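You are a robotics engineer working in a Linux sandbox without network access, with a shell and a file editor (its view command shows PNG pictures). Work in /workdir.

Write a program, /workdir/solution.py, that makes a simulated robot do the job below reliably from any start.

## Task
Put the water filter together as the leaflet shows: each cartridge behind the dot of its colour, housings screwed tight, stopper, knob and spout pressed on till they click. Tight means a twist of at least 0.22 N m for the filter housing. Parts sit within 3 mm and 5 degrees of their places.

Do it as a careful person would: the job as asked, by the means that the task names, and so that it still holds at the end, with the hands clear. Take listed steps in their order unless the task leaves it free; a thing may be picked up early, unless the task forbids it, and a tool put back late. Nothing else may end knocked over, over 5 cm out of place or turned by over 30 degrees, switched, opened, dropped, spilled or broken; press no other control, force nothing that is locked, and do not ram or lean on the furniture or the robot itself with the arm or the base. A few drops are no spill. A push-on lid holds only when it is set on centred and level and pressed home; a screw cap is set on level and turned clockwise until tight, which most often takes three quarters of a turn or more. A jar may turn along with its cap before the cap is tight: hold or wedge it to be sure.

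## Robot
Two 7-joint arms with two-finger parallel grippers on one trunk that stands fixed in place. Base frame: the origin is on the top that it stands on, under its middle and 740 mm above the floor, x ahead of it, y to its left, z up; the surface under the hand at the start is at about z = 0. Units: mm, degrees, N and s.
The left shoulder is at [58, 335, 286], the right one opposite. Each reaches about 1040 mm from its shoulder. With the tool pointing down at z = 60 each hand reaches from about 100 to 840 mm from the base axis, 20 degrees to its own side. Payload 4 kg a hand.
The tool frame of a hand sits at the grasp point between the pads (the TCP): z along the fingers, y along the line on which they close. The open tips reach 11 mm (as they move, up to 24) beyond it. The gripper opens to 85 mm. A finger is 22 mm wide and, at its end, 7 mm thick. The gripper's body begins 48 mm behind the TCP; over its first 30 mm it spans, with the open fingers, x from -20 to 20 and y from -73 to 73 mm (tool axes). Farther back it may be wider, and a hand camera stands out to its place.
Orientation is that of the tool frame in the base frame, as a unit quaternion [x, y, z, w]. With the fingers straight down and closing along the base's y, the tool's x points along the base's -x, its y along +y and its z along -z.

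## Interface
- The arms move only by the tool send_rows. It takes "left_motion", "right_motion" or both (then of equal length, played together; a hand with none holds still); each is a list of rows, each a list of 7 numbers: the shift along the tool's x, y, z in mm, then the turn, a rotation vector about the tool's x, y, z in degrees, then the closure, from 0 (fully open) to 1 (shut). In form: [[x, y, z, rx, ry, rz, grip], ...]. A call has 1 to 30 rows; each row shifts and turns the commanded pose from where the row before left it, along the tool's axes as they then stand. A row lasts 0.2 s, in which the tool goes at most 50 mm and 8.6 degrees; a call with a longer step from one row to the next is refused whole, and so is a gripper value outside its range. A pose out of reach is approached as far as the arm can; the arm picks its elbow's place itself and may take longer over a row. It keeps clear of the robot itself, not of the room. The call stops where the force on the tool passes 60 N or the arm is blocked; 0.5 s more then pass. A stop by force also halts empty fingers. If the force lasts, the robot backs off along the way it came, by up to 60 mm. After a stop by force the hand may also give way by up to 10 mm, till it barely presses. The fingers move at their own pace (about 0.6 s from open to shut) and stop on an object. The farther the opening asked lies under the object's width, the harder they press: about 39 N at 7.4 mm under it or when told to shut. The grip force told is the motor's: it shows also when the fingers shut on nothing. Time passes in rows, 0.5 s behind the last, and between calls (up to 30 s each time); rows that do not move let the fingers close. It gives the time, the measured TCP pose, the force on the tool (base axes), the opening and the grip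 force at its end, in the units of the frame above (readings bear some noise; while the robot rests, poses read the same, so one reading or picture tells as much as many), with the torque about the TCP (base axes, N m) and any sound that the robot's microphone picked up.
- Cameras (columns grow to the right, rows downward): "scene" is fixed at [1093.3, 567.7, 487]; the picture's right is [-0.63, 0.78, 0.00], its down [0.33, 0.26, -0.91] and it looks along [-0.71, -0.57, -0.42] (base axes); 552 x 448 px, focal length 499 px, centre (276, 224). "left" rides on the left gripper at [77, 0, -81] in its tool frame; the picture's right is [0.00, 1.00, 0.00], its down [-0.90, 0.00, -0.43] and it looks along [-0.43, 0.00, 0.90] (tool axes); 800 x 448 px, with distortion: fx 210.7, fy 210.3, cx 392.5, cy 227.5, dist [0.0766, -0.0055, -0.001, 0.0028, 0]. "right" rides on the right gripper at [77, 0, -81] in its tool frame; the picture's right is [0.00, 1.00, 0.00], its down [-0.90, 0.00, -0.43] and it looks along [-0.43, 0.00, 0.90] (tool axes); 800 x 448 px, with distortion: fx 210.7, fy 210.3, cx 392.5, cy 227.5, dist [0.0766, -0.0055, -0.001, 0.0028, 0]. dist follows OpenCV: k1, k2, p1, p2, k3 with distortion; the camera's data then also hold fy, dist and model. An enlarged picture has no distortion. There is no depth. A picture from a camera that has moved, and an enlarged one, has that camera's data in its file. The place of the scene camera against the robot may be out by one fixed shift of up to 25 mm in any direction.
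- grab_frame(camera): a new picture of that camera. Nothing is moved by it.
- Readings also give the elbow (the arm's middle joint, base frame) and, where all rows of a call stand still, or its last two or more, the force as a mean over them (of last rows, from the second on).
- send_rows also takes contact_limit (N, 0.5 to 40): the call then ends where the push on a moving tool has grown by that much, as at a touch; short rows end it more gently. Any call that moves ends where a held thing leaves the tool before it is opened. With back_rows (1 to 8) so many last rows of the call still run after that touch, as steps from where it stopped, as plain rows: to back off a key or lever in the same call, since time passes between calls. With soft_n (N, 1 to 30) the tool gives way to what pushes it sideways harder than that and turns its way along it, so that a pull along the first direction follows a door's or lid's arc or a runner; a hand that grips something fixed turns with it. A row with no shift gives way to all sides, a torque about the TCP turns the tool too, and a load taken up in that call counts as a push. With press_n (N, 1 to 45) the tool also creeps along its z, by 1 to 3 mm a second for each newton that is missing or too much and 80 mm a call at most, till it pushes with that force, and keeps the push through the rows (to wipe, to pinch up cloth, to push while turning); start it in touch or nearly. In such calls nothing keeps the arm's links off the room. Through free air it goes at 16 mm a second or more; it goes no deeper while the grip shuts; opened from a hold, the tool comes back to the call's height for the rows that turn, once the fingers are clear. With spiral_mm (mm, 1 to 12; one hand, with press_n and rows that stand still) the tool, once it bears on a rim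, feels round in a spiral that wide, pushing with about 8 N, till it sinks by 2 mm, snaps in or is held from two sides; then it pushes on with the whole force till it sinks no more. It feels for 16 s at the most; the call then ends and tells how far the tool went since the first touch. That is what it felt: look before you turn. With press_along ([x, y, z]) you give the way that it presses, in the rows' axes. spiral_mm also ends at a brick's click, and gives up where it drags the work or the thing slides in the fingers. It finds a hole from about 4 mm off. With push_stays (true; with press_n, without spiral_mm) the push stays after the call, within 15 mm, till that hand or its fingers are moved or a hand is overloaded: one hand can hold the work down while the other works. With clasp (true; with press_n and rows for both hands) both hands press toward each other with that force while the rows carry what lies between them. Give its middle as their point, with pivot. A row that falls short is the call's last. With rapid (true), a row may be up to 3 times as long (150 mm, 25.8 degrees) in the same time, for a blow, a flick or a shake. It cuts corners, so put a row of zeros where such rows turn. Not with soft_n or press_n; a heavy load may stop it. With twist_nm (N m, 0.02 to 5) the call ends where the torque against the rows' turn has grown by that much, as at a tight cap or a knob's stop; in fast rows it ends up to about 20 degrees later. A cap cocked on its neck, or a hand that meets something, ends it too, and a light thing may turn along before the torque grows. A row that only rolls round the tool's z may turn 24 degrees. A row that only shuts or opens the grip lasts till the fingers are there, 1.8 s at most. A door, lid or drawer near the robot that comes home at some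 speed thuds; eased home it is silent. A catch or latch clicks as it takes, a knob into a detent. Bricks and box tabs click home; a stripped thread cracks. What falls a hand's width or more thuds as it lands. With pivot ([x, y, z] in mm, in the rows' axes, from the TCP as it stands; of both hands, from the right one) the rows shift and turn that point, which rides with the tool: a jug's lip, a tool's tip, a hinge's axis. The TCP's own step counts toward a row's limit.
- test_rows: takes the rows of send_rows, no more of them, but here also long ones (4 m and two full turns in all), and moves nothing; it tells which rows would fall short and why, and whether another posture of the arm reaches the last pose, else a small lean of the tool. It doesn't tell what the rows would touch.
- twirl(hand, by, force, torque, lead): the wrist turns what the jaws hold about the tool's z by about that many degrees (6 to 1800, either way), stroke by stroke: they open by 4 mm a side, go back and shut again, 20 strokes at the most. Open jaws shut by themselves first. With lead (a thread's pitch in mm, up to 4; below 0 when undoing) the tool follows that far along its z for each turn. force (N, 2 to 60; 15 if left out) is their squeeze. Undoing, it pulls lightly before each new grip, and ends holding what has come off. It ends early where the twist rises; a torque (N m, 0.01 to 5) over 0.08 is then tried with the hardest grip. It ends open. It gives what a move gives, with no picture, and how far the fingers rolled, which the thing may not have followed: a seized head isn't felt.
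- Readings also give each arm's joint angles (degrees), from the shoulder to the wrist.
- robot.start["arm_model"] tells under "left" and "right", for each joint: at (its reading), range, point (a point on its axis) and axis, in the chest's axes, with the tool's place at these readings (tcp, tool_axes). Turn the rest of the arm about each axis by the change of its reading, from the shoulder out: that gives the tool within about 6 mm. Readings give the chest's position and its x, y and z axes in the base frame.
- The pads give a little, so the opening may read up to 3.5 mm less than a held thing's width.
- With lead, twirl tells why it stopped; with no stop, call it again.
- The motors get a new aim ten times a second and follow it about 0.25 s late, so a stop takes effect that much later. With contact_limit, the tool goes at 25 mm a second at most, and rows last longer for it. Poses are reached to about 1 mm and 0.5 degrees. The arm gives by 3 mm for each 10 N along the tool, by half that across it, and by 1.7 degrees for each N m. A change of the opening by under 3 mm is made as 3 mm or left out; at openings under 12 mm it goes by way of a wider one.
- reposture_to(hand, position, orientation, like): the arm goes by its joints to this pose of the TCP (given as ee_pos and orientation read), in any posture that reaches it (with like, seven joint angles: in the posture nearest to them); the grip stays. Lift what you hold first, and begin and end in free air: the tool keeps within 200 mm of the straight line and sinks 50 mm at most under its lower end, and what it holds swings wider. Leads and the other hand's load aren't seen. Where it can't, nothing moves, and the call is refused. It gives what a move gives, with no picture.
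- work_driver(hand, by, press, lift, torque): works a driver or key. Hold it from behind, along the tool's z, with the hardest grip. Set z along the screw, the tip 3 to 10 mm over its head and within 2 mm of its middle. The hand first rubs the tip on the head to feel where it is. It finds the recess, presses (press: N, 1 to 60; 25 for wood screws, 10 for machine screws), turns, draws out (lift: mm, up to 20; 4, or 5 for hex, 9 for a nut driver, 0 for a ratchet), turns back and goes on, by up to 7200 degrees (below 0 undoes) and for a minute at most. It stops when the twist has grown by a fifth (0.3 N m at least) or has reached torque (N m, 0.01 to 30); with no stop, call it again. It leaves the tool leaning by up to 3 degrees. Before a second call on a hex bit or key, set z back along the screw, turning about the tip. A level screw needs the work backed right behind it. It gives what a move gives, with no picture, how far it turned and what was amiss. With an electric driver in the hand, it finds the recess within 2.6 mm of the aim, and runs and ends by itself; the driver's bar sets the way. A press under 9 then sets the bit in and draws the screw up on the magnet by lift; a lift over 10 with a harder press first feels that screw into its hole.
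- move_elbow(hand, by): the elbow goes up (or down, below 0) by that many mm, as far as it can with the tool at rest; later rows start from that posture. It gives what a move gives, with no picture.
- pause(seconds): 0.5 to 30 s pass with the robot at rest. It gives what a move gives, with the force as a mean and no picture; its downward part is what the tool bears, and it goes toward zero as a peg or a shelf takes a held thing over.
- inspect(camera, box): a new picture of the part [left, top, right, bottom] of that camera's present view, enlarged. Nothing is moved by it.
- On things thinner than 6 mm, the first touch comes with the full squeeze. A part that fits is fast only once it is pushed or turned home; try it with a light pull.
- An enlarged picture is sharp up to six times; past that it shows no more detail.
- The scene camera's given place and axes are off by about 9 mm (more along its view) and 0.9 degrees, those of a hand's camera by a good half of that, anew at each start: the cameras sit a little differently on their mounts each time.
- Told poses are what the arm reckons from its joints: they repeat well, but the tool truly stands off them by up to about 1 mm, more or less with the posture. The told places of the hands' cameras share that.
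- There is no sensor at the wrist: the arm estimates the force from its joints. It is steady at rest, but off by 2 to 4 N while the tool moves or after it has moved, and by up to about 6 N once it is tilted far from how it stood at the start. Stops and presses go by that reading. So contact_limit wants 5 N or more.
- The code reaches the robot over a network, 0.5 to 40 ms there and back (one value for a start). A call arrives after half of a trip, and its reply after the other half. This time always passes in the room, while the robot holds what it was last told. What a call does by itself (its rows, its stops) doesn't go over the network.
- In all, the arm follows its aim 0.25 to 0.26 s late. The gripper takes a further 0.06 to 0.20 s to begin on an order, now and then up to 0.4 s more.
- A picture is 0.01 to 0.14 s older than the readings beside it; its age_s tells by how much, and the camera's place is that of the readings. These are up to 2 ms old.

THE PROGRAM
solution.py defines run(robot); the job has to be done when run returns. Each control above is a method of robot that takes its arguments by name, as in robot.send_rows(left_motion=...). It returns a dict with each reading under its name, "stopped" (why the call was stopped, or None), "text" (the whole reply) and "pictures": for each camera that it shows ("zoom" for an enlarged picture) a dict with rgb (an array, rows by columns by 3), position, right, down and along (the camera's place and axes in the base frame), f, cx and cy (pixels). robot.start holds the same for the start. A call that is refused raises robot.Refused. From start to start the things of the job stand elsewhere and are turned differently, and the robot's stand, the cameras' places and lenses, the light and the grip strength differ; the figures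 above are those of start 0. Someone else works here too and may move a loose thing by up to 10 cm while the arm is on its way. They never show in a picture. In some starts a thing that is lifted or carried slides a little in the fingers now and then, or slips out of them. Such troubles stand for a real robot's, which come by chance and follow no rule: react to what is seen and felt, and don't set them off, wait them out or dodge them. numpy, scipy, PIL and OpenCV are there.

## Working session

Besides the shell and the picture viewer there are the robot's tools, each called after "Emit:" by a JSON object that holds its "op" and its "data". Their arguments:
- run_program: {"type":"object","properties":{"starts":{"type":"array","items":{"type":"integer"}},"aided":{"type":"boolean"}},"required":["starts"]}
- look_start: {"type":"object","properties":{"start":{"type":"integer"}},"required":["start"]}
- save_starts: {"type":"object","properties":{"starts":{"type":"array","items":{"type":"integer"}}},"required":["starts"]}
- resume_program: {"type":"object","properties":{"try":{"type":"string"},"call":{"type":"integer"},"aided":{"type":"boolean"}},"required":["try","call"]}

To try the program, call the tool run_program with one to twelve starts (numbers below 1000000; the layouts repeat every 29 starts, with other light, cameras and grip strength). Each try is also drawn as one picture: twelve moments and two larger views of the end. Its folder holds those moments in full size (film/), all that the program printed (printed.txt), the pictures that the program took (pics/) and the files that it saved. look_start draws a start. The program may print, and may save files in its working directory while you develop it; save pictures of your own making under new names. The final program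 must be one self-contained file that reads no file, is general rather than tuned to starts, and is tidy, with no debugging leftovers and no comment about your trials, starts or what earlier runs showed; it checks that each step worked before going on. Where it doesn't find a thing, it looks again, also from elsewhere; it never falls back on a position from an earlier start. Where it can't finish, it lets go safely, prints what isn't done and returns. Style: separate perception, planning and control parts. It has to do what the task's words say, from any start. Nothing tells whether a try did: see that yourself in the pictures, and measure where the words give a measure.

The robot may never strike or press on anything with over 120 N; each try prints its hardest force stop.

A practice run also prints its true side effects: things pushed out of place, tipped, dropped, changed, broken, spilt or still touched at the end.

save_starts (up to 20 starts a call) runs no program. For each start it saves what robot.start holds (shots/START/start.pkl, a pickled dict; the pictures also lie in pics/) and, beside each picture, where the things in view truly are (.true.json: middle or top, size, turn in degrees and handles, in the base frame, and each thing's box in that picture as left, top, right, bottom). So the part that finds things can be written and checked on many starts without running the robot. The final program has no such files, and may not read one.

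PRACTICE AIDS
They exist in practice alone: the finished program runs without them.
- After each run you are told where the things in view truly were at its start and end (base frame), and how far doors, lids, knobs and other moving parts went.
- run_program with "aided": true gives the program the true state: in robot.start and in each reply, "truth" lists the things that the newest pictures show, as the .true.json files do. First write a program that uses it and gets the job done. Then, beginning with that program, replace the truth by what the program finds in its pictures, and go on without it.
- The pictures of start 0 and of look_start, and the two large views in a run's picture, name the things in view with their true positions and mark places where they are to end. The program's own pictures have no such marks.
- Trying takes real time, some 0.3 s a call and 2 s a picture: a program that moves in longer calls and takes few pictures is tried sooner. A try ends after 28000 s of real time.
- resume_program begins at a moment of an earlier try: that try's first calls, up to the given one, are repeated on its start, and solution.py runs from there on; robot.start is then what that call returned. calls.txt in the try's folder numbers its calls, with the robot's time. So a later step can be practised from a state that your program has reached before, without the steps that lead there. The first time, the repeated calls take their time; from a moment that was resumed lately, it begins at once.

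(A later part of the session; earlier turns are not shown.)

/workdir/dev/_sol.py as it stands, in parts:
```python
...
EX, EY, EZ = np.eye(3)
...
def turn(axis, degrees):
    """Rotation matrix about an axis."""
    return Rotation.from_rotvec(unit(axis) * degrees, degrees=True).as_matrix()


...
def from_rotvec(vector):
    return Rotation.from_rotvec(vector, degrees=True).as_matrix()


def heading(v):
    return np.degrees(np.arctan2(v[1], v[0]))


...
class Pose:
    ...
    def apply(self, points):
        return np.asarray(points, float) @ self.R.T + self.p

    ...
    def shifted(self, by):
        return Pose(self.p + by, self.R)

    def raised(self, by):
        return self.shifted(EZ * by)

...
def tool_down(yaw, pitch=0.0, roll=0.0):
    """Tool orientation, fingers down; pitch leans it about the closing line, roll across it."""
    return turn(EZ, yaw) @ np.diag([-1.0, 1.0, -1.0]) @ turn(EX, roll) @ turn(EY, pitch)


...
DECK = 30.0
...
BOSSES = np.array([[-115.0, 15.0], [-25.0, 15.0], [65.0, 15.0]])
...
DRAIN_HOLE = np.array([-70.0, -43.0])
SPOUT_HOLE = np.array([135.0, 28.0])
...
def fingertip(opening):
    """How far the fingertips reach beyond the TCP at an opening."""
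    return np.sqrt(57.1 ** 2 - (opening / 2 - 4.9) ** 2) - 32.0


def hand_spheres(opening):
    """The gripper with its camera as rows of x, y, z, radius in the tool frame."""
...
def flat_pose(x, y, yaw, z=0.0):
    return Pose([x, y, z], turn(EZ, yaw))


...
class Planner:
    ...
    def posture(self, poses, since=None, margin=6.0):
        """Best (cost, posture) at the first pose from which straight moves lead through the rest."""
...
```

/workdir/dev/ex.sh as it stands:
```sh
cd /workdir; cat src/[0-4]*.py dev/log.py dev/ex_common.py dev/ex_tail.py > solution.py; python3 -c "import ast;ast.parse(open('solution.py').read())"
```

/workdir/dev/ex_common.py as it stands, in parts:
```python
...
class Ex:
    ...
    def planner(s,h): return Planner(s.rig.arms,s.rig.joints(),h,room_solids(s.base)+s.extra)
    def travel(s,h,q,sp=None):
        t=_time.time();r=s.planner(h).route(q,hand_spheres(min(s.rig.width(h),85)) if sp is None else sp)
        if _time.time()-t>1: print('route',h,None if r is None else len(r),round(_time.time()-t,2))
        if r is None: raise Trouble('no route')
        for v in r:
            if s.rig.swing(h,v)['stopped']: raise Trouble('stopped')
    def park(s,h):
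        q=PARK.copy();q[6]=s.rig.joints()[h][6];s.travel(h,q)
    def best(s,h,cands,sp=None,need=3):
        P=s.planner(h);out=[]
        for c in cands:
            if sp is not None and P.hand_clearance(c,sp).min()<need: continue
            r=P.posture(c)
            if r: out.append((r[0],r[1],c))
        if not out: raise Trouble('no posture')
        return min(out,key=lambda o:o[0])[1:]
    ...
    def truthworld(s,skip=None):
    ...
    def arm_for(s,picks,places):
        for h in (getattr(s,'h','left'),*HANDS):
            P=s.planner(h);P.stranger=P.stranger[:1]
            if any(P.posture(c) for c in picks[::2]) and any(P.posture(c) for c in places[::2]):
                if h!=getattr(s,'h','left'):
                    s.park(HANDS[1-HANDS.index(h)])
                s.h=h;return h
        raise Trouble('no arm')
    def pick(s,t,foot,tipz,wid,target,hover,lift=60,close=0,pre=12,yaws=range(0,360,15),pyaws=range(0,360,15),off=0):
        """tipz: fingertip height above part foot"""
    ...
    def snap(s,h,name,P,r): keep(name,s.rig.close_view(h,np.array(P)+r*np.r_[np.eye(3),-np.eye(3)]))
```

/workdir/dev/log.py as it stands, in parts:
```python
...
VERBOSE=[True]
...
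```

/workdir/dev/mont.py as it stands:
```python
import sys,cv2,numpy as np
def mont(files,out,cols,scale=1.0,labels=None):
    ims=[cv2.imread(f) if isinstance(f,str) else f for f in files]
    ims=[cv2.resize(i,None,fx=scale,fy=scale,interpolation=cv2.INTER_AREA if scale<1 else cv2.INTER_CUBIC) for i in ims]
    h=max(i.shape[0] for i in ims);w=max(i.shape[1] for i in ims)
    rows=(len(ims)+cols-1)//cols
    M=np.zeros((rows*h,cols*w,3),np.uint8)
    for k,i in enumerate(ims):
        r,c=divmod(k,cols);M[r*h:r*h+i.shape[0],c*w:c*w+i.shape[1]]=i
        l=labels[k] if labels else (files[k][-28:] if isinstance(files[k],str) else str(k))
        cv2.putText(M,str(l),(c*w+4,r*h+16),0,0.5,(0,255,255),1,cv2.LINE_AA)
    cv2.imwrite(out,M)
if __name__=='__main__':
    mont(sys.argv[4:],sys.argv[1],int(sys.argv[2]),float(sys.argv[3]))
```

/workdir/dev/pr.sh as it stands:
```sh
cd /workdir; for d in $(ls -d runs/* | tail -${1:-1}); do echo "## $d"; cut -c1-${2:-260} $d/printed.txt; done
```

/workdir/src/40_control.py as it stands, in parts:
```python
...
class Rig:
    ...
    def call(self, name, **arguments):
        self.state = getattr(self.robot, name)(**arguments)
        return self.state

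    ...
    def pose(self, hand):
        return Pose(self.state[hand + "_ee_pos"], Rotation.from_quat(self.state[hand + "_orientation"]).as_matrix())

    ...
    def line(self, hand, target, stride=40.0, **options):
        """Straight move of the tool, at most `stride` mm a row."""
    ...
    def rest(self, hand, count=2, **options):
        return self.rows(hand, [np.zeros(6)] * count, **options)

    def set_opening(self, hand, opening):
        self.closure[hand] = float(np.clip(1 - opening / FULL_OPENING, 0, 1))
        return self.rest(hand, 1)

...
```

```bash
cd /workdir; sh dev/pr.sh 1 330 | grep -v "^q7" | sed 's/TRUTH filter housing/TH/' | head -120
```

```text
## runs/009_start17
marks 4 marks 5 marks 5 marks 2 marks 5 marks 3 marks 5 marks 5 marks 5 marks 4 marks 5 marks 5 base [378.84 117.24   0.03] -134.7584977552236 {'left': (array([-2.29,  4.08,  6.41]), array([ 0.41, -0.25,  0.02])), 'right': (array([  4.85,   2.57, -12.56]), array([-0.09, -0.47, -0.26]))}
===== ring 54
  55 send l [390.1, 407.0, 36.1] F[-0.8, 0.0, -0.1] Mz-0.08 w66.4/0.0   
  56 send l [390.1, 407.0, 36.1] F[-0.4, -0.1, -0.3] Mz-0.08 w54.8/0.9   
  57 send l [390.1, 407.0, 36.1] F[-0.5, 0.0, -0.1] Mz-0.09 w54.5/0.0   
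  58 send l [390.3, 407.2, 51.7] F[-0.7, 0.1, 0.3] Mz-0.07 w54.5/0.1   
  65 send l [470.3, 188.6, 106.3] F[-1.3, -0.6, 0.3] Mz-0.11 w54.5/0.1   
seat [470.46 188.34  51.25]
TRUTH sealing ring [([-58.0, -217.0, 19.0], 0, -142.0), ([-136.0, -206.0, 19.0], 0, -142.0), ([-213.0, -195.0, 19.0], 0, -142.0)]
  67 send l [470.2, 188.3, 66.9] F[-1.3, 1.0, 0.7] Mz-0.07 w54.5/0.0   
  69 send l [470.6, 188.3, 51.3] F[-0.3, -0.7, 0.5] Mz-0.01 w54.5/0.1 {'contact_limit': 6}  
TRUTH sealing ring [([-58.0, -217.0, 19.0], 0, -142.0), ([-136.0, -206.0, 19.0], 0, -142.0), ([-213.0, -195.0, 19.0], 0, -142.0)]
  70 send l [470.5, 188.2, 51.0] F[0.0, 0.2, 1.7] Mz-0.06 w66.4/0.0   
  71 send l [470.0, 187.7, 121.3] F[0.4, -0.1, -0.3] Mz-0.08 w66.4/0.1   
TRUTH sealing ring [([-58.0, -217.0, 19.0], 0, -142.0), ([-136.0, -206.0, 19.0], 0, -142.0), ([-213.0, -195.0, 19.0], 0, -142.0)]
===== ring 51
  76 send l [327.6, 358.5, 35.9] F[0.1, -0.6, 0.8] Mz0.01 w66.4/0.1   
  77 send l [328.0, 358.8, 36.1] F[-0.1, 0.0, 0.3] Mz-0.02 w51.9/0.8   
  78 send l [328.0, 358.8, 36.1] F[-0.5, 0.0, 0.0] Mz-0.02 w51.9/0.9   
  79 send l [328.5, 359.2, 51.7] F[-1.1, 0.8, -0.9] Mz-0.12 w51.3/0.0   
  85 send l [406.8, 124.1, 106.2] F[-0.5, -0.2, -0.1] Mz0.02 w51.3/0.1   
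seat [407.09 124.43  51.25]
TRUTH sealing ring [([-58.0, -217.0, 19.0], 0, -142.0), ([-135.0, -206.0, 19.0], 0, -142.0), ([-213.0, -195.0, 19.0], 0, -142.0)]
  86 send l [406.9, 124.5, 67.1] F[-0.5, -0.6, 0.5] Mz0.04 w51.3/0.1   
  89 send l [406.5, 124.3, 51.0] F[-0.7, -0.3, 0.0] Mz-0.16 w51.3/0.0 {'contact_limit': 6}  
TRUTH sealing ring [([-58.0, -217.0, 19.0], 0, -142.0), ([-135.0, -206.0, 19.0], 0, -142.0), ([-213.0, -195.0, 19.0], 0, -142.0)]
  90 send l [406.5, 124.3, 51.0] F[-0.9, -0.3, 0.1] Mz-0.17 w66.4/0.0   
  91 send l [406.7, 124.1, 121.1] F[-0.5, -0.8, 0.4] Mz-0.17 w66.4/0.1   
TRUTH sealing ring [([-58.0, -217.0, 19.0], 0, -142.0), ([-135.0, -206.0, 19.0], 0, -142.0), ([-213.0, -195.0, 19.0], 0, -142.0)]
===== ring 0
Traceback (most recent call last):
  File "solution.py", line 810, in pick
    q,c=s.best(h,picks,hand_spheres(min(wid+pre,85)),1);s.rig.set_opening(h,wid+pre);s.travel(h,q)
        ~~~~~~^^^^^^^^^^^^^^^^^^^^^^^^^^^^^^^^^^^^^^^^^
  File "solution.py", line 753, in best
    if not out: raise Trouble('no posture')
                ^^^^^^^^^^^^^^^^^^^^^^^^^^^
<run_path>.Trouble: no posture
===== white cartridge
seat [470.46 188.34 129.72]
TRUTH white cartridge [([-115.0, 16.0, 133.0], 0, -154.0), ([-115.0, 16.0, 133.0], 0, -154.0)]
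  115 send l [470.2, 188.0, 129.5] F[-0.6, -0.4, 0.9] Mz-0.03 w34.8/38.4 {'contact_limit': 8} stopped in row 12 (left hand): TOUCH; the commanded pose now lies on the row's line, as far along as the tool got 
TRUTH white cartridge [([-114.0, 15.0, 88.0], 0, -154.0), ([-114.0, 15.0, 88.0], 0, -154.0)]
  117 send l [470.7, 187.8, 129.5] F[-3.7, 0.7, 11.1] Mz-0.04 w34.8/37.8 {'press_n': 12}  
TRUTH white cartridge [([-115.0, 16.0, 88.0], 0, -154.0), ([-115.0, 16.0, 88.0], 0, -154.0)]
  118 send l [470.9, 188.1, 129.2] F[-6.7, 1.1, 24.9] Mz-0.01 w34.8/38.3 {'press_n': 25}  
TRUTH white cartridge [([-115.0, 16.0, 88.0], 0, -154.0), ([-115.0, 16.0, 88.0], 0, -154.0)]
TRUTH white cartridge [([-115.0, 16.0, 88.0], 0, -154.0), ([-115.0, 16.0, 88.0], 0, -154.0)]
===== black cartridge
seat [407.09 124.43 129.72]
TRUTH black cartridge [([-26.0, 15.0, 134.0], 0, -143.0), ([-26.0, 15.0, 134.0], 0, -143.0)]
  144 send l [406.5, 124.3, 129.7] F[-1.3, -0.6, 1.1] Mz0.02 w36.0/37.4 {'contact_limit': 8} stopped in row 12 (left hand): TOUCH; the commanded pose now lies on the row's line, as far along as the tool got 
TRUTH black cartridge [([-25.0, 15.0, 88.0], 1, -143.0), ([-25.0, 15.0, 88.0], 1, -143.0)]
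  145 send l [406.6, 124.0, 129.7] F[-4.6, -0.1, 11.9] Mz0.02 w36.0/37.9 {'press_n': 12}  
TRUTH black cartridge [([-25.0, 15.0, 88.0], 0, -143.0), ([-25.0, 15.0, 88.0], 0, -143.0)]
  147 send l [406.6, 123.6, 129.2] F[-7.7, 2.2, 24.6] Mz0.02 w36.0/38.3 {'press_n': 25}  
TRUTH black cartridge [([-25.0, 15.0, 88.0], 0, -143.0), ([-25.0, 15.0, 88.0], 0, -143.0)]
TRUTH black cartridge [([-25.0, 15.0, 88.0], 0, -143.0), ([-25.0, 15.0, 88.0], 0, -143.0)]
===== orange cartridge
seat [343.72  60.53 129.72]
TRUTH orange cartridge [([65.0, 16.0, 133.0], 0, 102.0), ([65.0, 16.0, 133.0], 0, 102.0)]
  174 send l [343.1, 60.3, 129.9] F[-1.2, 0.7, 1.1] Mz-0.06 w35.1/37.1 {'contact_limit': 8} stopped in row 12 (left hand): TOUCH; the commanded pose now lies on the row's line, as far along as the tool got 
TRUTH orange cartridge [([65.0, 16.0, 88.0], 0, 102.0), ([65.0, 16.0, 88.0], 0, 102.0)]
  176 send l [343.2, 60.3, 129.9] F[-5.0, 2.0, 12.2] Mz-0.07 w35.1/37.4 {'press_n': 12}  
TRUTH orange cartridge [([65.0, 16.0, 88.0], 0, 102.0), ([65.0, 16.0, 88.0], 0, 102.0)]
  177 send l [343.0, 60.0, 129.7] F[-7.7, 3.6, 23.6] Mz-0.13 w34.8/37.7 {'press_n': 25}  
TRUTH orange cartridge [([65.0, 16.0, 88.0], 0, 103.0), ([65.0, 16.0, 88.0], 0, 103.0)]
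TRUTH orange cartridge [([66.0, 15.0, 88.0], 0, 103.0), ([66.0, 15.0, 88.0], 0, 103.0)]
===== filter housing 0
seat [470.46 188.34 167.33]
TH [([370.0, -38.0, 62.0], 0, -158.0), ([237.0, 38.0, 62.0], 0, -143.0), ([-115.0, 16.0, 205.0], 1, -68.0)]
  199 send l [470.2, 188.4, 261.9] F[-0.4, 1.0, -1.0] Mz-0.02 w32.5/37.7 {'contact_limit': 8}  
  202 send l [470.4, 188.7, 187.0] F[0.1, 0.5, -0.1] Mz-0.02 w32.5/38.1 {'contact_limit': 8}  
  204 send l [471.0, 187.7, 179.5] F[-1.1, -0.4, 1.0] Mz-0.12 w32.5/37.5 {'contact_limit': 8} stopped in row 7 (left hand): TOUCH; the commanded pose now lies on the row's line, as far along as the tool got 
TH [([370.0, -38.0, 62.0], 0, -158.0), ([237.0, 38.0, 62.0], 0, -143.0), ([-114.0, 16.0, 102.0], 0, -68.0)]
  206 send l [471.0, 187.8, 179.5] F[-1.9, -1.5, 6.5] Mz-0.09 w32.5/37.8 {'press_n': 8}  
TH [([370.0, -38.0, 62.0], 0, -158.0), ([237.0, 38.0, 62.0], 0, -143.0), ([-114.0, 15.0, 102.0], 0, -68.0)]
  258 twir l [469.5, 188.6, 173.8] F[-0.1, 0.4, 0.1] Mz-0.05 w48.4/0.1 {'by': 720, 'force': 40, 'torque': 0.35, 'lead': 3}  {'fingers rolled': 720.0, 'strokes': 5}
1.9, 390.1, 638.0]
right_ee_pos: [230.9, -328.4, 469.3]
right_orientation: [0.994, -0.06, 0.087, -0.007]
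right_contact_force: [-0.7, 2.0, -0.5]
right_mean force: [-0.71, 2.08, -0.42]
right_moment: [-0.17, -0.06, -0.01]
right_gripper_width: 85.3
right_gripper_force: 0.0
right_joint angles: [-0.1, -25.1, 0.0, 95.2, -0.2, 99.9, -6.8]
right_elbow: [-117.9, -334.9, 667.1]
chest position: [0.0, 0.2, 285.7]
chest axes: [[1.0, 0.0, 0.0], [0.0, 1.0, 0.0], [0.0, 0.0, 1.0]]
fingers rolled: 720.0
strokes: 5
TH [([370.0, -38.0, 62.0], 0, -158.0), ([237.0, 38.0, 62.0], 0, -143.0), ([-114.0, 16.0, 96.0], 0, -68.0)]
  270 twir l [470.3, 187.9, 173.9] F[-0.6, 0.8, 0.1] Mz-0.07 w48.4/0.0 {'by': 720, 'force': 40, 'torque': 0.35, 'lead': 3} the twist at the wrist rose to the torque asked for {'fingers rolled': 1.0, 'strokes': 2}
ight_orientation: [0.994, -0.06, 0.087, -0.007]
right_contact_force: [-0.7, 2.1, -0.5]
right_mean force: [-0.67, 2.07, -0.49]
right_moment: [-0.17, -0.06, 0.0]
right_gripper_width: 85.3
right_gripper_force: 0.3
right_joint angles: [-0.1, -25.1, 0.0, 95.2, -0.2, 99.9, -6.8]
right_elbow: [-117.9, -334.9, 667.1]
chest position: [0.0, 0.2, 285.7]
chest axes: [[1.0, 0.0, 0.0], [0.0, 1.0, 0.0], [0.0, 0.0, 1.0]]
fingers rolled: 1.0
strokes: 2
stopped: the twist at the wrist rose to the torque asked for
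TH [([370.0, -38.0, 62.0], 0, -158.0), ([237.0, 38.0, 62.0], 0, -143.0), ([-114.0, 16.0, 96.0], 0, -67.0)]
  274 send l [469.1, 188.1, 200.4] F[-1.1, 0.2, 0.3] Mz-0.05 w48.4/0.1   {'left hand out of reach, approached as far as the arm can': 'row 15 (row 15: joint 6, 7 at its end (1 is at the shoulder); short by 2.0 mm and 7.0 degrees)'}
TH [([370.0, -38.0, 62.0], 0, -158.0), ([237.0, 38.0, 62.0], 0, -143.0), ([-114.0, 16.0, 96.0], 0, -67.0)]
===== filter housing 1
seat [407.09 124.43 167.33]
TH [([370.0, -38.0, 62.0], 0, -158.0), ([-25.0, 14.0, 211.0], 0, -83.0), ([-114.0, 16.0, 96.0], 0, -67.0)]
  294 send l [406.6, 124.4, 262.0] F[-1.1, 0.4, -1.2] Mz-0.02 w33.1/37.7 {'contact_limit': 8}  
  297 send l [406.1, 124.5, 186.6] F[-0.7, 1.2, -0.7] Mz0.06 w33.1/37.6 {'contact_limit': 8}  
  300 send l [407.3, 123.8, 173.3] F[0.5, -0.1, 1.6] Mz-0.18 w33.1/38.0 {'contact_limit': 8} stopped in row 10 (left hand): TOUCH; the commanded pose now lies on the row's line, as far along as the tool got 
TH [([370.0, -38.0, 62.0], 0, -158.0), ([-25.0, 15.0, 102.0], 0, -83.0), ([-114.0, 16.0, 96.0], 0, -67.0)]
  301 send l [407.3, 123.9, 173.3] F[-0.2, -0.9, 7.4] Mz-0.18 w33.1/38.0 {'press_n': 8}  
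TH [([370.0, -38.0, 62.0], 0, -158.0), ([-25.0, 15.0, 102.0], 0, -83.0), ([-114.0, 16.0, 96.0], 0, -67.0)]
```

```bash
cd /workdir; cat > dev/ex_tail.py <<'E'
def run(robot):
    import traceback
    e=Ex(robot);VERBOSE[0]=False;rig=e.rig
    e.base=B=flat_pose(378.6,117.1,-134.9);e.truthworld();e.park('right');h='left'
    rig.offsets['left']=Pose([-1,5,6.8],from_rotvec([.6,-.5,0]))
    rings=sorted(e.T['sealing ring'],key=lambda t:-t['centre'][0])
    def tell(): print('   RINGS',[(t['centre'],t['tilt'],t['size']) for t in robot.grab_frame(camera='left')['truth'] if t['name']=='sealing ring'])
    t=rings[0];C=np.array(t['centre'],float)
    G=lambda C,tip,w,y,off=0:Pose([C[0],C[1],tip+fingertip(w)],tool_down(y))@Pose([0,off,0])
    q,c=e.best(h,[[G(C,13,56,y).raised(60),G(C,13,56,y)] for y in (t['yaw'],t['yaw']+180)]);y=heading(c[0].R[:,0])-180
    rig.set_opening(h,66);e.travel(h,q);VERBOSE[0]=True
    for k,w in enumerate((53,50,45,38)):
        rig.set_opening(h,66);rig.line(h,c[1],10,contact_limit=6);rig.set_opening(h,w);rig.rest(h);tell();e.snap(h,f'a{k}',C,36)
        rig.line(h,c[1].raised(15),5);tell();e.snap(h,f'b{k}',C+[0,0,15],36)
        rig.line(h,c[1],5)
    rig.set_opening(h,66);rig.line(h,c[0]);tell()
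    t=rings[1];C=np.array(t['centre'],float);g=G(C,16,8,y,24)
    rig.set_opening(h,22);rig.line(h,g.raised(50));rig.line(h,g,10,contact_limit=6);e.snap(h,'w0',C,36)
    rig.set_opening(h,0);rig.rest(h);tell();e.snap(h,'w1',C,36)
    rig.line(h,g.raised(15),5);rig.line(h,g.raised(90),20);tell();e.snap(h,'w2',C+[0,0,90],36)
    S=G(B.apply([*BOSSES[1],0]),45,8,y,24)
    rig.line(h,S.raised(40));tell();e.snap(h,'w3',B.apply([*BOSSES[1],70]),50)
    rig.line(h,S.raised(-3),3,contact_limit=6);tell();e.snap(h,'w4',B.apply([*BOSSES[1],45]),36)
    rig.set_opening(h,15);rig.rest(h);tell();e.snap(h,'w5',B.apply([*BOSSES[1],40]),36)
    rig.line(h,S.raised(50),10);tell();e.snap(h,'w6',B.apply([*BOSSES[1],40]),36);print(B.apply([*BOSSES[1],40]))
E
sh dev/ex.sh
```

```text
(no output)
```

Emit:
{"op": "run_program", "data": {"starts": [17], "aided": true}}

```text
start 17: the program ran to its end; ended at 63 s after 74 calls; force stops 0; side effects: none; picture: runs/010_start17/film.png
truly, at the start (base frame, mm): sealing ring middle [390.0, 407.0, 19.0], turned -142.0 degrees; white cartridge middle [488.0, 344.0, 44.0], turned -126.0 degrees; sealing ring middle [328.0, 359.0, 19.0], turned -142.0 degrees; black cartridge middle [563.0, 264.0, 44.0], turned -113.0 degrees; sealing ring middle [266.0, 311.0, 19.0], turned -142.0 degrees; orange cartridge middle [507.0, 431.0, 44.0], turned 177.0 degrees; filter housing middle [115.0, -13.0, 62.0], turned -142.0 degrees; filter housing middle [239.0, -78.0, 62.0], turned -143.0 degrees; filter housing middle [91.0, -119.0, 62.0], turned -158.0 degrees; filter spout middle [114.0, 100.0, 73.0], turned -118.0 degrees; drain stopper middle [155.0, 177.0, 25.0], turned -118.0 degrees; tap knob middle [344.0, 238.0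, 11.0], turned 11.0 degrees; filter leaflet middle [456.0, -142.0, 133.0], turned -145.0 degrees; small block middle [139.0, 146.0, 11.0], turned -118.0 degrees; ribbed board middle [328.0, 359.0, 9.0], turned -142.0 degrees
truly, at the end (base frame, mm): sealing ring middle [389.0, 405.0, 19.0], turned -142.0 degrees; white cartridge middle [488.0, 344.0, 44.0], turned -126.0 degrees; sealing ring middle [406.0, 124.0, 32.0], turned -144.0 degrees; sealing ring middle [269.0, 308.0, 19.0], turned -141.0 degrees; orange cartridge middle [507.0, 431.0, 44.0], turned 177.0 degrees; filter housing middle [115.0, -13.0, 62.0], turned -142.0 degrees; filter housing middle [239.0, -78.0, 62.0], turned -143.0 degrees; filter housing middle [91.0, -119.0, 62.0], turned -158.0 degrees; filter spout middle [114.0, 100.0, 73.0], turned -118.0 degrees; drain stopper middle [155.0, 177.0, 25.0], turned -118.0 degrees; tap knob middle [344.0, 238.0, 11.0], turned 11.0 degrees; filter leaflet middle [456.0, -142.0, 133.0], turned -145.0 degrees; ribbed board middle [330.0, 357.0, 9.0], turned -141.0 degrees; small block middle [139.0, 146.0, 11.0], turned -118.0 degrees
, 359.0, 19.0], 0, [56.0, 56.0, 4.0]), ([267.0, 311.0, 19.0], 0, [56.0, 56.0, 4.0])]
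  40 send l [390.4, 406.5, 43.2] F[-4.8, -1.1, 30.3] Mz-0.08 w39.1/5.4   
  42 send l [390.3, 406.6, 43.6] F[-1.0, -0.1, 0.3] Mz-0.1 w66.7/0.1   
  44 send l [390.2, 407.0, 93.0] F[-1.3, 0.8, -0.9] Mz-0.13 w66.7/0.0   
   RINGS [([389.0, 406.0, 19.0], 0, [56.0, 56.0, 4.0]), ([329.0, 359.0, 19.0], 0, [56.0, 56.0, 4.0]), ([267.0, 311.0, 19.0], 0, [56.0, 56.0, 4.0])]
  45 send l [390.2, 407.1, 92.5] F[-1.3, 0.6, -0.9] Mz-0.11 w21.5/0.1   
  46 send l [342.0, 340.0, 91.0] F[-0.1, 0.0, -0.1] Mz-0.1 w21.5/0.0   
  49 send l [342.5, 340.3, 41.1] F[-0.5, -0.1, 1.7] Mz-0.14 w21.5/0.0 {'contact_limit': 6} stopped in row 5 (left hand): TOUCH; the commanded pose now lies on the row's line, as far along as the tool got 
  50 send l [342.5, 340.4, 41.3] F[-1.1, 0.9, 2.7] Mz-0.16 w8.1/37.8   
  51 send l [342.5, 340.3, 41.3] F[-1.2, 0.8, 2.6] Mz-0.17 w8.1/37.4   
   RINGS [([389.0, 405.0, 19.0], 0, [56.0, 56.0, 4.0]), ([328.0, 359.0, 19.0], 0, [56.0, 56.0, 4.0]), ([269.0, 308.0, 19.0], 0, [56.0, 56.0, 4.0])]
  52 send l [343.5, 340.2, 56.1] F[-0.4, 0.3, -0.5] Mz-0.15 w8.1/38.3   
  53 send l [342.6, 340.2, 131.3] F[-0.4, 0.8, -0.5] Mz-0.1 w8.1/37.5   
   RINGS [([389.0, 405.0, 19.0], 0, [56.0, 56.0, 4.0]), ([328.0, 359.0, 109.0], 1, [56.0, 56.0, 4.0]), ([269.0, 308.0, 19.0], 0, [56.0, 56.0, 4.0])]
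  55 send l [422.5, 104.7, 110.6] F[0.4, 0.3, 0.4] Mz-0.02 w8.1/37.4   
   RINGS [([389.0, 405.0, 19.0], 0, [56.0, 56.0, 4.0]), ([408.0, 124.0, 88.0], 1, [56.0, 56.0, 4.0]), ([269.0, 308.0, 19.0], 0, [56.0, 56.0, 4.0])]
  59 send l [422.7, 104.9, 68.5] F[-0.6, 0.6, 0.9] Mz0.01 w8.1/38.0 {'contact_limit': 6} stopped in row 15 (left hand): TOUCH; the commanded pose now lies on the row's line, as far along as the tool got 
   RINGS [([389.0, 405.0, 19.0], 0, [56.0, 56.0, 4.0]), ([408.0, 123.0, 46.0], 1, [56.0, 56.0, 4.0]), ([269.0, 308.0, 19.0], 0, [56.0, 56.0, 4.0])]
  60 send l [422.9, 104.5, 68.6] F[-0.3, -0.5, 1.0] Mz-0.03 w14.5/0.1   
  61 send l [422.9, 104.5, 68.6] F[0.3, -1.0, 1.2] Mz-0.02 w14.5/0.2   
   RINGS [([389.0, 405.0, 19.0], 0, [56.0, 56.0, 4.0]), ([406.0, 124.0, 32.0], 0, [56.0, 56.0, 4.0]), ([269.0, 308.0, 19.0], 0, [56.0, 56.0, 4.0])]
  63 send l [421.2, 105.3, 120.2] F[-1.5, -0.1, -0.1] Mz-0.16 w14.5/0.0   
   RINGS [([389.0, 405.0, 19.0], 0, [56.0, 56.0, 4.0]), ([406.0, 124.0, 32.0], 0, [56.0, 56.0, 4.0]), ([269.0, 308.0, 19.0], 0, [56.0, 56.0, 4.0])]
[406.87 124.22  40.  ]
```

```bash
cd /workdir; sh dev/pr.sh 1 200 | head -34 | cut -c1-170; python3 dev/mont.py dev/o/m.png 4 0.42 runs/010_start17/{a0,b0,a1,b1,a3,b3,w0,w1,w2,w4,w5,w6}.png
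```

```text
## runs/010_start17
  11 send l [390.1, 407.2, 93.2] F[-0.1, -0.3, -0.2] Mz-0.15 w66.4/0.1   
  14 send l [389.9, 406.7, 32.9] F[-0.9, 0.9, 0.0] Mz0.03 w66.4/0.0 {'contact_limit': 6}  
  15 send l [389.9, 406.7, 33.0] F[-0.7, 0.8, -0.3] Mz0.02 w53.6/0.7   
  16 send l [389.9, 406.7, 33.0] F[-0.9, 0.5, 0.6] Mz0.03 w53.6/1.0   
   RINGS [([390.0, 406.0, 19.0], 0, [56.0, 56.0, 4.0]), ([328.0, 359.0, 19.0], 0, [56.0, 56.0, 4.0]), ([266.0, 311.0, 19.0], 0, [56.0, 56.0, 4.0])]
  17 send l [390.1, 406.8, 48.4] F[-0.6, 0.0, -0.4] Mz-0.07 w53.1/0.0   
   RINGS [([390.0, 406.0, 19.0], 0, [56.0, 56.0, 4.0]), ([328.0, 359.0, 19.0], 0, [56.0, 56.0, 4.0]), ([266.0, 311.0, 19.0], 0, [56.0, 56.0, 4.0])]
  19 send l [390.0, 407.2, 32.6] F[-0.9, -0.1, 0.0] Mz0.02 w53.1/0.1   
  20 send l [390.0, 407.1, 32.7] F[-0.7, 0.2, 0.0] Mz0.02 w66.1/0.1   
  21 send l [390.0, 407.2, 32.7] F[-0.7, -0.1, 0.0] Mz0.01 w66.1/0.0 {'contact_limit': 6}  
  22 send l [390.0, 407.2, 32.8] F[-0.9, 0.3, 0.4] Mz0.02 w50.5/1.2   
  23 send l [390.0, 407.2, 32.7] F[-0.9, 0.2, 0.2] Mz0.01 w50.5/1.3   
   RINGS [([390.0, 406.0, 19.0], 0, [56.0, 56.0, 4.0]), ([328.0, 359.0, 19.0], 0, [56.0, 56.0, 4.0]), ([266.0, 311.0, 19.0], 0, [56.0, 56.0, 4.0])]
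  24 send l [389.7, 407.0, 48.4] F[-0.6, 0.1, -0.7] Mz-0.06 w49.9/0.0   
   RINGS [([389.0, 406.0, 19.0], 0, [56.0, 56.0, 4.0]), ([328.0, 359.0, 19.0], 0, [56.0, 56.0, 4.0]), ([266.0, 311.0, 19.0], 0, [56.0, 56.0, 4.0])]
  25 send l [390.5, 406.8, 41.0] F[-4.3, -1.4, 22.0] Mz0.01 w51.6/6.0   
  27 send l [390.2, 407.2, 41.5] F[-0.4, 0.4, 0.5] Mz-0.04 w66.1/0.1   
  28 send l [390.3, 407.3, 41.6] F[0.0, 0.6, 0.2] Mz-0.04 w66.1/0.0 {'contact_limit': 6}  
  29 send l [390.6, 407.3, 43.0] F[0.1, 0.9, 2.1] Mz-0.01 w45.2/0.5   
  30 send l [390.6, 407.3, 43.0] F[0.0, 0.8, 2.0] Mz-0.02 w45.2/0.5   
   RINGS [([389.0, 406.0, 19.0], 0, [56.0, 56.0, 4.0]), ([328.0, 359.0, 19.0], 0, [56.0, 56.0, 4.0]), ([266.0, 311.0, 19.0], 0, [56.0, 56.0, 4.0])]
  31 send l [390.4, 406.9, 48.1] F[0.0, 0.6, -0.9] Mz-0.1 w45.2/0.2   
   RINGS [([389.0, 406.0, 19.0], 0, [56.0, 56.0, 4.0]), ([328.0, 359.0, 19.0], 0, [56.0, 56.0, 4.0]), ([266.0, 311.0, 19.0], 0, [56.0, 56.0, 4.0])]
  33 send l [390.5, 407.1, 42.0] F[-2.4, -0.5, 21.8] Mz-0.07 w46.1/3.1   
  35 send l [390.3, 406.8, 42.6] F[-1.2, -1.0, 0.1] Mz-0.1 w66.7/0.0   
  36 send l [390.3, 406.8, 42.6] F[-1.2, -0.9, 0.0] Mz-0.1 w66.7/0.1 {'contact_limit': 6}  
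  37 send l [390.6, 406.9, 43.7] F[-0.7, -1.4, 3.0] Mz-0.09 w37.7/0.1   
  38 send l [390.6, 406.9, 43.6] F[-0.8, -1.2, 3.1] Mz-0.11 w37.7/0.0   
   RINGS [([390.0, 406.0, 19.0], 0, [56.0, 56.0, 4.0]), ([328.0, 359.0, 19.0], 0, [56.0, 56.0, 4.0]), ([267.0, 311.0, 19.0], 0, [56.0, 56.0, 4.0])]
  39 send l [389.8, 406.9, 47.8] F[-1.1, 0.2, 0.0] Mz-0.19 w37.7/0.0   
   RINGS [([389.0, 406.0, 19.0], 0, [56.0, 56.0, 4.0]), ([328.0, 359.0, 19.0], 0, [56.0, 56.0, 4.0]), ([267.0, 311.0, 19.0], 0, [56.0, 56.0, 4.0])]
  40 send l [390.4, 406.5, 43.2] F[-4.8, -1.1, 30.3] Mz-0.08 w39.1/5.4   
  42 send l [390.3, 406.6, 43.6] F[-1.0, -0.1, 0.3] Mz-0.1 w66.7/0.1   
```

View /workdir/dev/o/m.png

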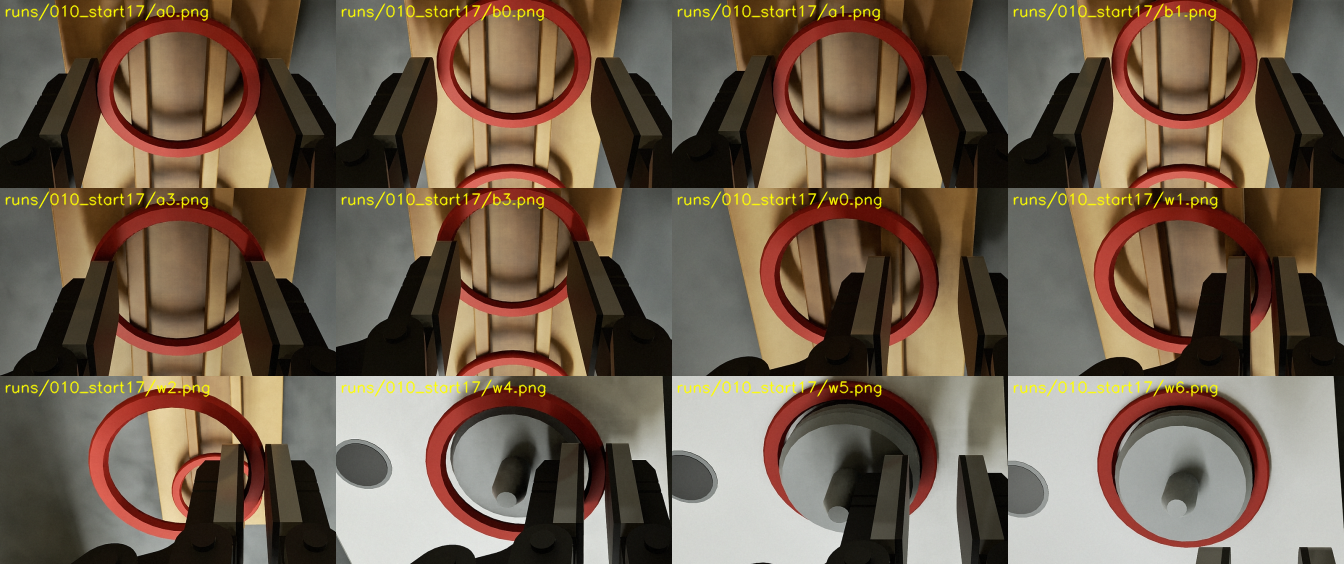

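```bash
cd /workdir; cat > dev/ex_tail.py <<'E'
def run(robot):
    import traceback
    e=Ex(robot);VERBOSE[0]=False;rig=e.rig
    e.base=B=flat_pose(378.6,117.1,-134.9);e.truthworld();e.park('right');h='left'
    rig.offsets['left']=Pose([-1,5,6.8],from_rotvec([.6,-.5,0]));rig.offsets['right']=Pose([4.3,2.6,-12.5],from_rotvec([-.1,-.47,-.26]))
    T=dict(e.T)
    def tr(f,*a):
        try: f(*a)
        except Exception: traceback.print_exc(limit=-2)
    def spout():
        n='filter spout';t=T[n][0];F=Pose([*t['centre'][:2],11],turn(EZ,t['yaw']))@Pose([-16.7,0,0])
        e.truthworld(np.array(t['centre']))
        gs=[Pose([3,0,78+fingertip(9.6)],tool_down(y)) for y in (0,180)];S=B@Pose([*SPOUT_HOLE,19])
        h=e.arm_for([[(F@g).raised(70),F@g] for g in gs for _ in (0,1)],[[(S@g).raised(40),S@g] for g in gs for _ in (0,1)])
        P=e.planner(h);opts=[(P.posture([(F@g).raised(70),F@g]),P.posture([(S@g).raised(40),S@g]),g) for g in gs]
        a,b,g=min([o for o in opts if o[0] and o[1]],key=lambda o:o[0][0]+o[1][0])
        rig.set_opening(h,28);e.travel(h,a[1]);VERBOSE[0]=True;rig.line(h,(F@g).raised(70));e.snap(h,'sp0',F.apply([15,0,70]),70)
        rig.line(h,F@g,10,contact_limit=8);rig.set_opening(h,0);rig.rest(h);rig.line(h,(F@g).raised(20),5);rig.line(h,(F@g).raised(70));e.tell(n)
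        e.travel(h,e.planner(h).posture([(S@g).raised(40),S@g])[1],np.vstack([hand_spheres(10),[[0,0,80,25]]]));rig.line(h,(S@g).raised(40));e.tell(n)
        e.snap(h,'sp1',S.apply([0,0,60]),55)
        rig.line(h,(S@g).raised(15).shifted(B.R@[2.5,0,0]),10);rig.line(h,(S@g).raised(-2).shifted(B.R@[2.5,0,0]),2,contact_limit=6);e.tell(n);e.snap(h,'sp2',S.apply([0,0,30]),35)
        r=rig.rest(h,3,press_n=12,spiral_mm=5);print([l for l in r['text'].split('\n') if not l.startswith(('left_','right_','chest'))]);e.tell(n)
        for f in (16,20,24,28,32,36,40):
            r=rig.rest(h,4,press_n=f,soft_n=3)
            if 'heard' in r: break
        e.tell(n)
        rig.set_opening(h,28);rig.line(h,(S@g).raised(70));e.tell(n);e.snap(h,'sp3',S.apply([15,0,70]),70)
    def stopper():
        n='drain stopper';t=T[n][0]
        h,S=e.pick(t,[*t['centre'][:2],11],15,18,B.apply([*DRAIN_HOLE,DECK-11]),45)
        S=S.shifted(B.R@[0,2,0])
        rig.line(h,S.raised(15),10);rig.line(h,S.raised(-2),2,contact_limit=6);e.tell(n)
        r=rig.rest(h,3,press_n=10,spiral_mm=5);print([l for l in r['text'].split('\n') if not l.startswith(('left_','right_','chest'))]);e.tell(n)
        S=S.shifted(B.R@[0,-2,0]);rig.set_opening(h,30);rig.line(h,S.raised(30));e.tell(n);e.snap(h,'st0',B.apply([*DRAIN_HOLE,38]),20)
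        rig.set_opening(h,0);rig.line(h,S.raised(5),3,contact_limit=6)
        for f in (12,16,20,24,28,32,36,40,45):
            r=rig.rest(h,4,press_n=f,soft_n=3)
        rig.line(h,S.raised(30));e.tell(n);rig.set_opening(h,30);e.snap(h,'st1',B.apply([*DRAIN_HOLE,38]),20);rig.line(h,S.raised(80))
    def hous(i,t):
        n='filter housing';print('=====',n,i)
        h,S=e.pick(t,[*t['centre'][:2],0],111,34,B.apply([*BOSSES[i],DECK+4]),60,lift=150,pre=16)
        S=S.shifted(B.R@[0,2.5*i,0])
        rig.line(h,S.raised(20),10,contact_limit=8);rig.line(h,S.raised(-4),2,contact_limit=8);e.tell(n)
        for tq in (0.3,0.3,0.45,0.6,0.8,1.0,1.3,1.7,2.2)[:9 if i==0 else 3]:
            r=rig.call('twirl',hand=h,by=1000 if tq==.3 else 90,force=40,torque=tq,lead=3);e.tell(n)
        rig.closure[h]=0.43;rig.aim[h]=rig.pose(h);rig.line(h,rig.pose(h).raised(50))
    tr(spout);VERBOSE[0]=False;tr(stopper)
    for i,t in enumerate(T['filter housing'][:2]): tr(hous,i,t)
E
sh dev/ex.sh
```

```text
(no output)
```

Emit:
{"op": "run_program", "data": {"starts": [17], "aided": true}}

```text
start 17: the program ran to its end; ended at 427 s after 158 calls; force stops 0; side effects: none; picture: runs/011_start17/film.png
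truly, at the start (base frame, mm): sealing ring middle [390.0, 407.0, 19.0], turned -142.0 degrees; white cartridge middle [488.0, 344.0, 44.0], turned -126.0 degrees; sealing ring middle [328.0, 359.0, 19.0], turned -142.0 degrees; black cartridge middle [563.0, 264.0, 44.0], turned -113.0 degrees; sealing ring middle [266.0, 311.0, 19.0], turned -142.0 degrees; orange cartridge middle [507.0, 431.0, 44.0], turned 177.0 degrees; filter housing middle [115.0, -13.0, 62.0], turned -142.0 degrees; filter housing middle [239.0, -78.0, 62.0], turned -143.0 degrees; filter housing middle [91.0, -119.0, 62.0], turned -158.0 degrees; filter spout middle [114.0, 100.0, 73.0], turned -118.0 degrees; drain stopper middle [155.0, 177.0, 25.0], turned -118.0 degrees; tap knob middle [344.0, 238.0, 11.0], turned 11.0 degrees; filter leaflet middle [456.0, -142.0, 133.0], turned -145.0 degrees; small block middle [139.0, 146.0, 11.0], turned -118.0 degrees; ribbed board middle [328.0, 359.0, 9.0], turned -142.0 degrees
truly, at the end (base frame, mm): sealing ring middle [390.0, 407.0, 19.0], turned -142.0 degrees; white cartridge middle [488.0, 344.0, 44.0], turned -126.0 degrees; sealing ring middle [328.0, 359.0, 19.0], turned -142.0 degrees; black cartridge middle [563.0, 264.0, 44.0], turned -113.0 degrees; sealing ring middle [266.0, 311.0, 19.0], turned -142.0 degrees; orange cartridge middle [507.0, 431.0, 44.0], turned 177.0 degrees; filter housing middle [470.0, 187.0, 96.0], turned -172.0 degrees; filter housing middle [407.0, 124.0, 96.0], turned -141.0 degrees; filter housing middle [91.0, -119.0, 62.0], turned -158.0 degrees; filter spout middle [290.0, -11.0, 81.0], turned -135.0 degrees; drain stopper middle [397.0, 197.0, 34.0], turned -161.0 degrees; tap knob middle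 [344.0, 238.0, 11.0], turned 11.0 degrees; filter leaflet middle [456.0, -142.0, 133.0], turned -145.0 degrees; ribbed board middle [328.0, 359.0, 9.0], turned -142.0 degrees; small block middle [139.0, 146.0, 11.0], turned -118.0 degrees
ead': 3}  {'fingers rolled': 90.0, 'strokes': 2}
TRUTH filter housing [([370.0, -37.0, 62.0], 0, -158.0), ([237.0, 39.0, 62.0], 0, -143.0), ([-114.0, 15.0, 96.0], 0, -172.0)]
  267 twir r [470.2, 185.3, 171.0] F[1.9, 0.4, 1.0] Mz0.06 w48.7/0.0 {'by': 90, 'force': 40, 'torque': 1.3, 'lead': 3}  {'fingers rolled': 90.0, 'strokes': 2}
TRUTH filter housing [([370.0, -37.0, 62.0], 0, -158.0), ([237.0, 39.0, 62.0], 0, -143.0), ([-114.0, 15.0, 96.0], 0, -172.0)]
  290 twir r [470.1, 188.1, 172.6] F[-0.2, 1.0, 0.7] Mz0.05 w48.7/0.0 {'by': 90, 'force': 40, 'torque': 1.7, 'lead': 3}  {'fingers rolled': 90.0, 'strokes': 2}
TRUTH filter housing [([370.0, -37.0, 62.0], 0, -158.0), ([237.0, 39.0, 62.0], 0, -143.0), ([-114.0, 15.0, 96.0], 0, -172.0)]
  305 twir r [470.0, 187.6, 173.4] F[0.6, 0.6, -0.7] Mz0.12 w48.4/0.0 {'by': 90, 'force': 40, 'torque': 2.2, 'lead': 3}  {'fingers rolled': 90.0, 'strokes': 2}
TRUTH filter housing [([370.0, -37.0, 62.0], 0, -158.0), ([237.0, 39.0, 62.0], 0, -143.0), ([-114.0, 15.0, 96.0], 0, -172.0)]
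===== filter housing 1
  328 send r [408.6, 121.9, 188.2] F[0.2, 1.1, 0.5] Mz0.18 w33.1/38.3 {'contact_limit': 8}  
  331 send r [406.6, 123.3, 175.4] F[-0.7, 1.7, 1.6] Mz0.08 w33.1/37.5 {'contact_limit': 8} stopped in row 11 (right hand): TOUCH; the commanded pose now lies on the row's line, as far along as the tool got 
TRUTH filter housing [([370.0, -37.0, 62.0], 0, -158.0), ([-25.0, 15.0, 102.0], 0, -141.0), ([-114.0, 15.0, 96.0], 0, -172.0)]
  401 twir r [406.2, 124.6, 170.3] F[0.1, 0.0, 0.7] Mz-0.02 w49.6/0.1 {'by': 1000, 'force': 40, 'torque': 0.3, 'lead': 3} the twist at the wrist rose to the torque asked for {'fingers rolled': 721.0, 'strokes': 6}
TRUTH filter housing [([370.0, -37.0, 62.0], 0, -158.0), ([-25.0, 15.0, 96.0], 0, -140.0), ([-114.0, 15.0, 96.0], 0, -172.0)]
  414 twir r [405.7, 125.0, 170.7] F[2.5, -0.5, -0.2] Mz0.16 w48.7/0.1 {'by': 1000, 'force': 40, 'torque': 0.3, 'lead': 3} the twist at the wrist rose to the torque asked for {'fingers rolled': 1.0, 'strokes': 2}
TRUTH filter housing [([370.0, -37.0, 62.0], 0, -158.0), ([-25.0, 15.0, 96.0], 0, -141.0), ([-114.0, 15.0, 96.0], 0, -172.0)]
  426 twir r [405.3, 125.5, 170.8] F[0.3, -1.7, -0.4] Mz0.19 w48.7/0.1 {'by': 90, 'force': 40, 'torque': 0.45, 'lead': 3} the twist at the wrist rose to the torque asked for {'fingers rolled': 2.0, 'strokes': 2}
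TRUTH filter housing [([370.0, -37.0, 62.0], 0, -158.0), ([-25.0, 15.0, 96.0], 0, -141.0), ([-114.0, 15.0, 96.0], 0, -172.0)]
```

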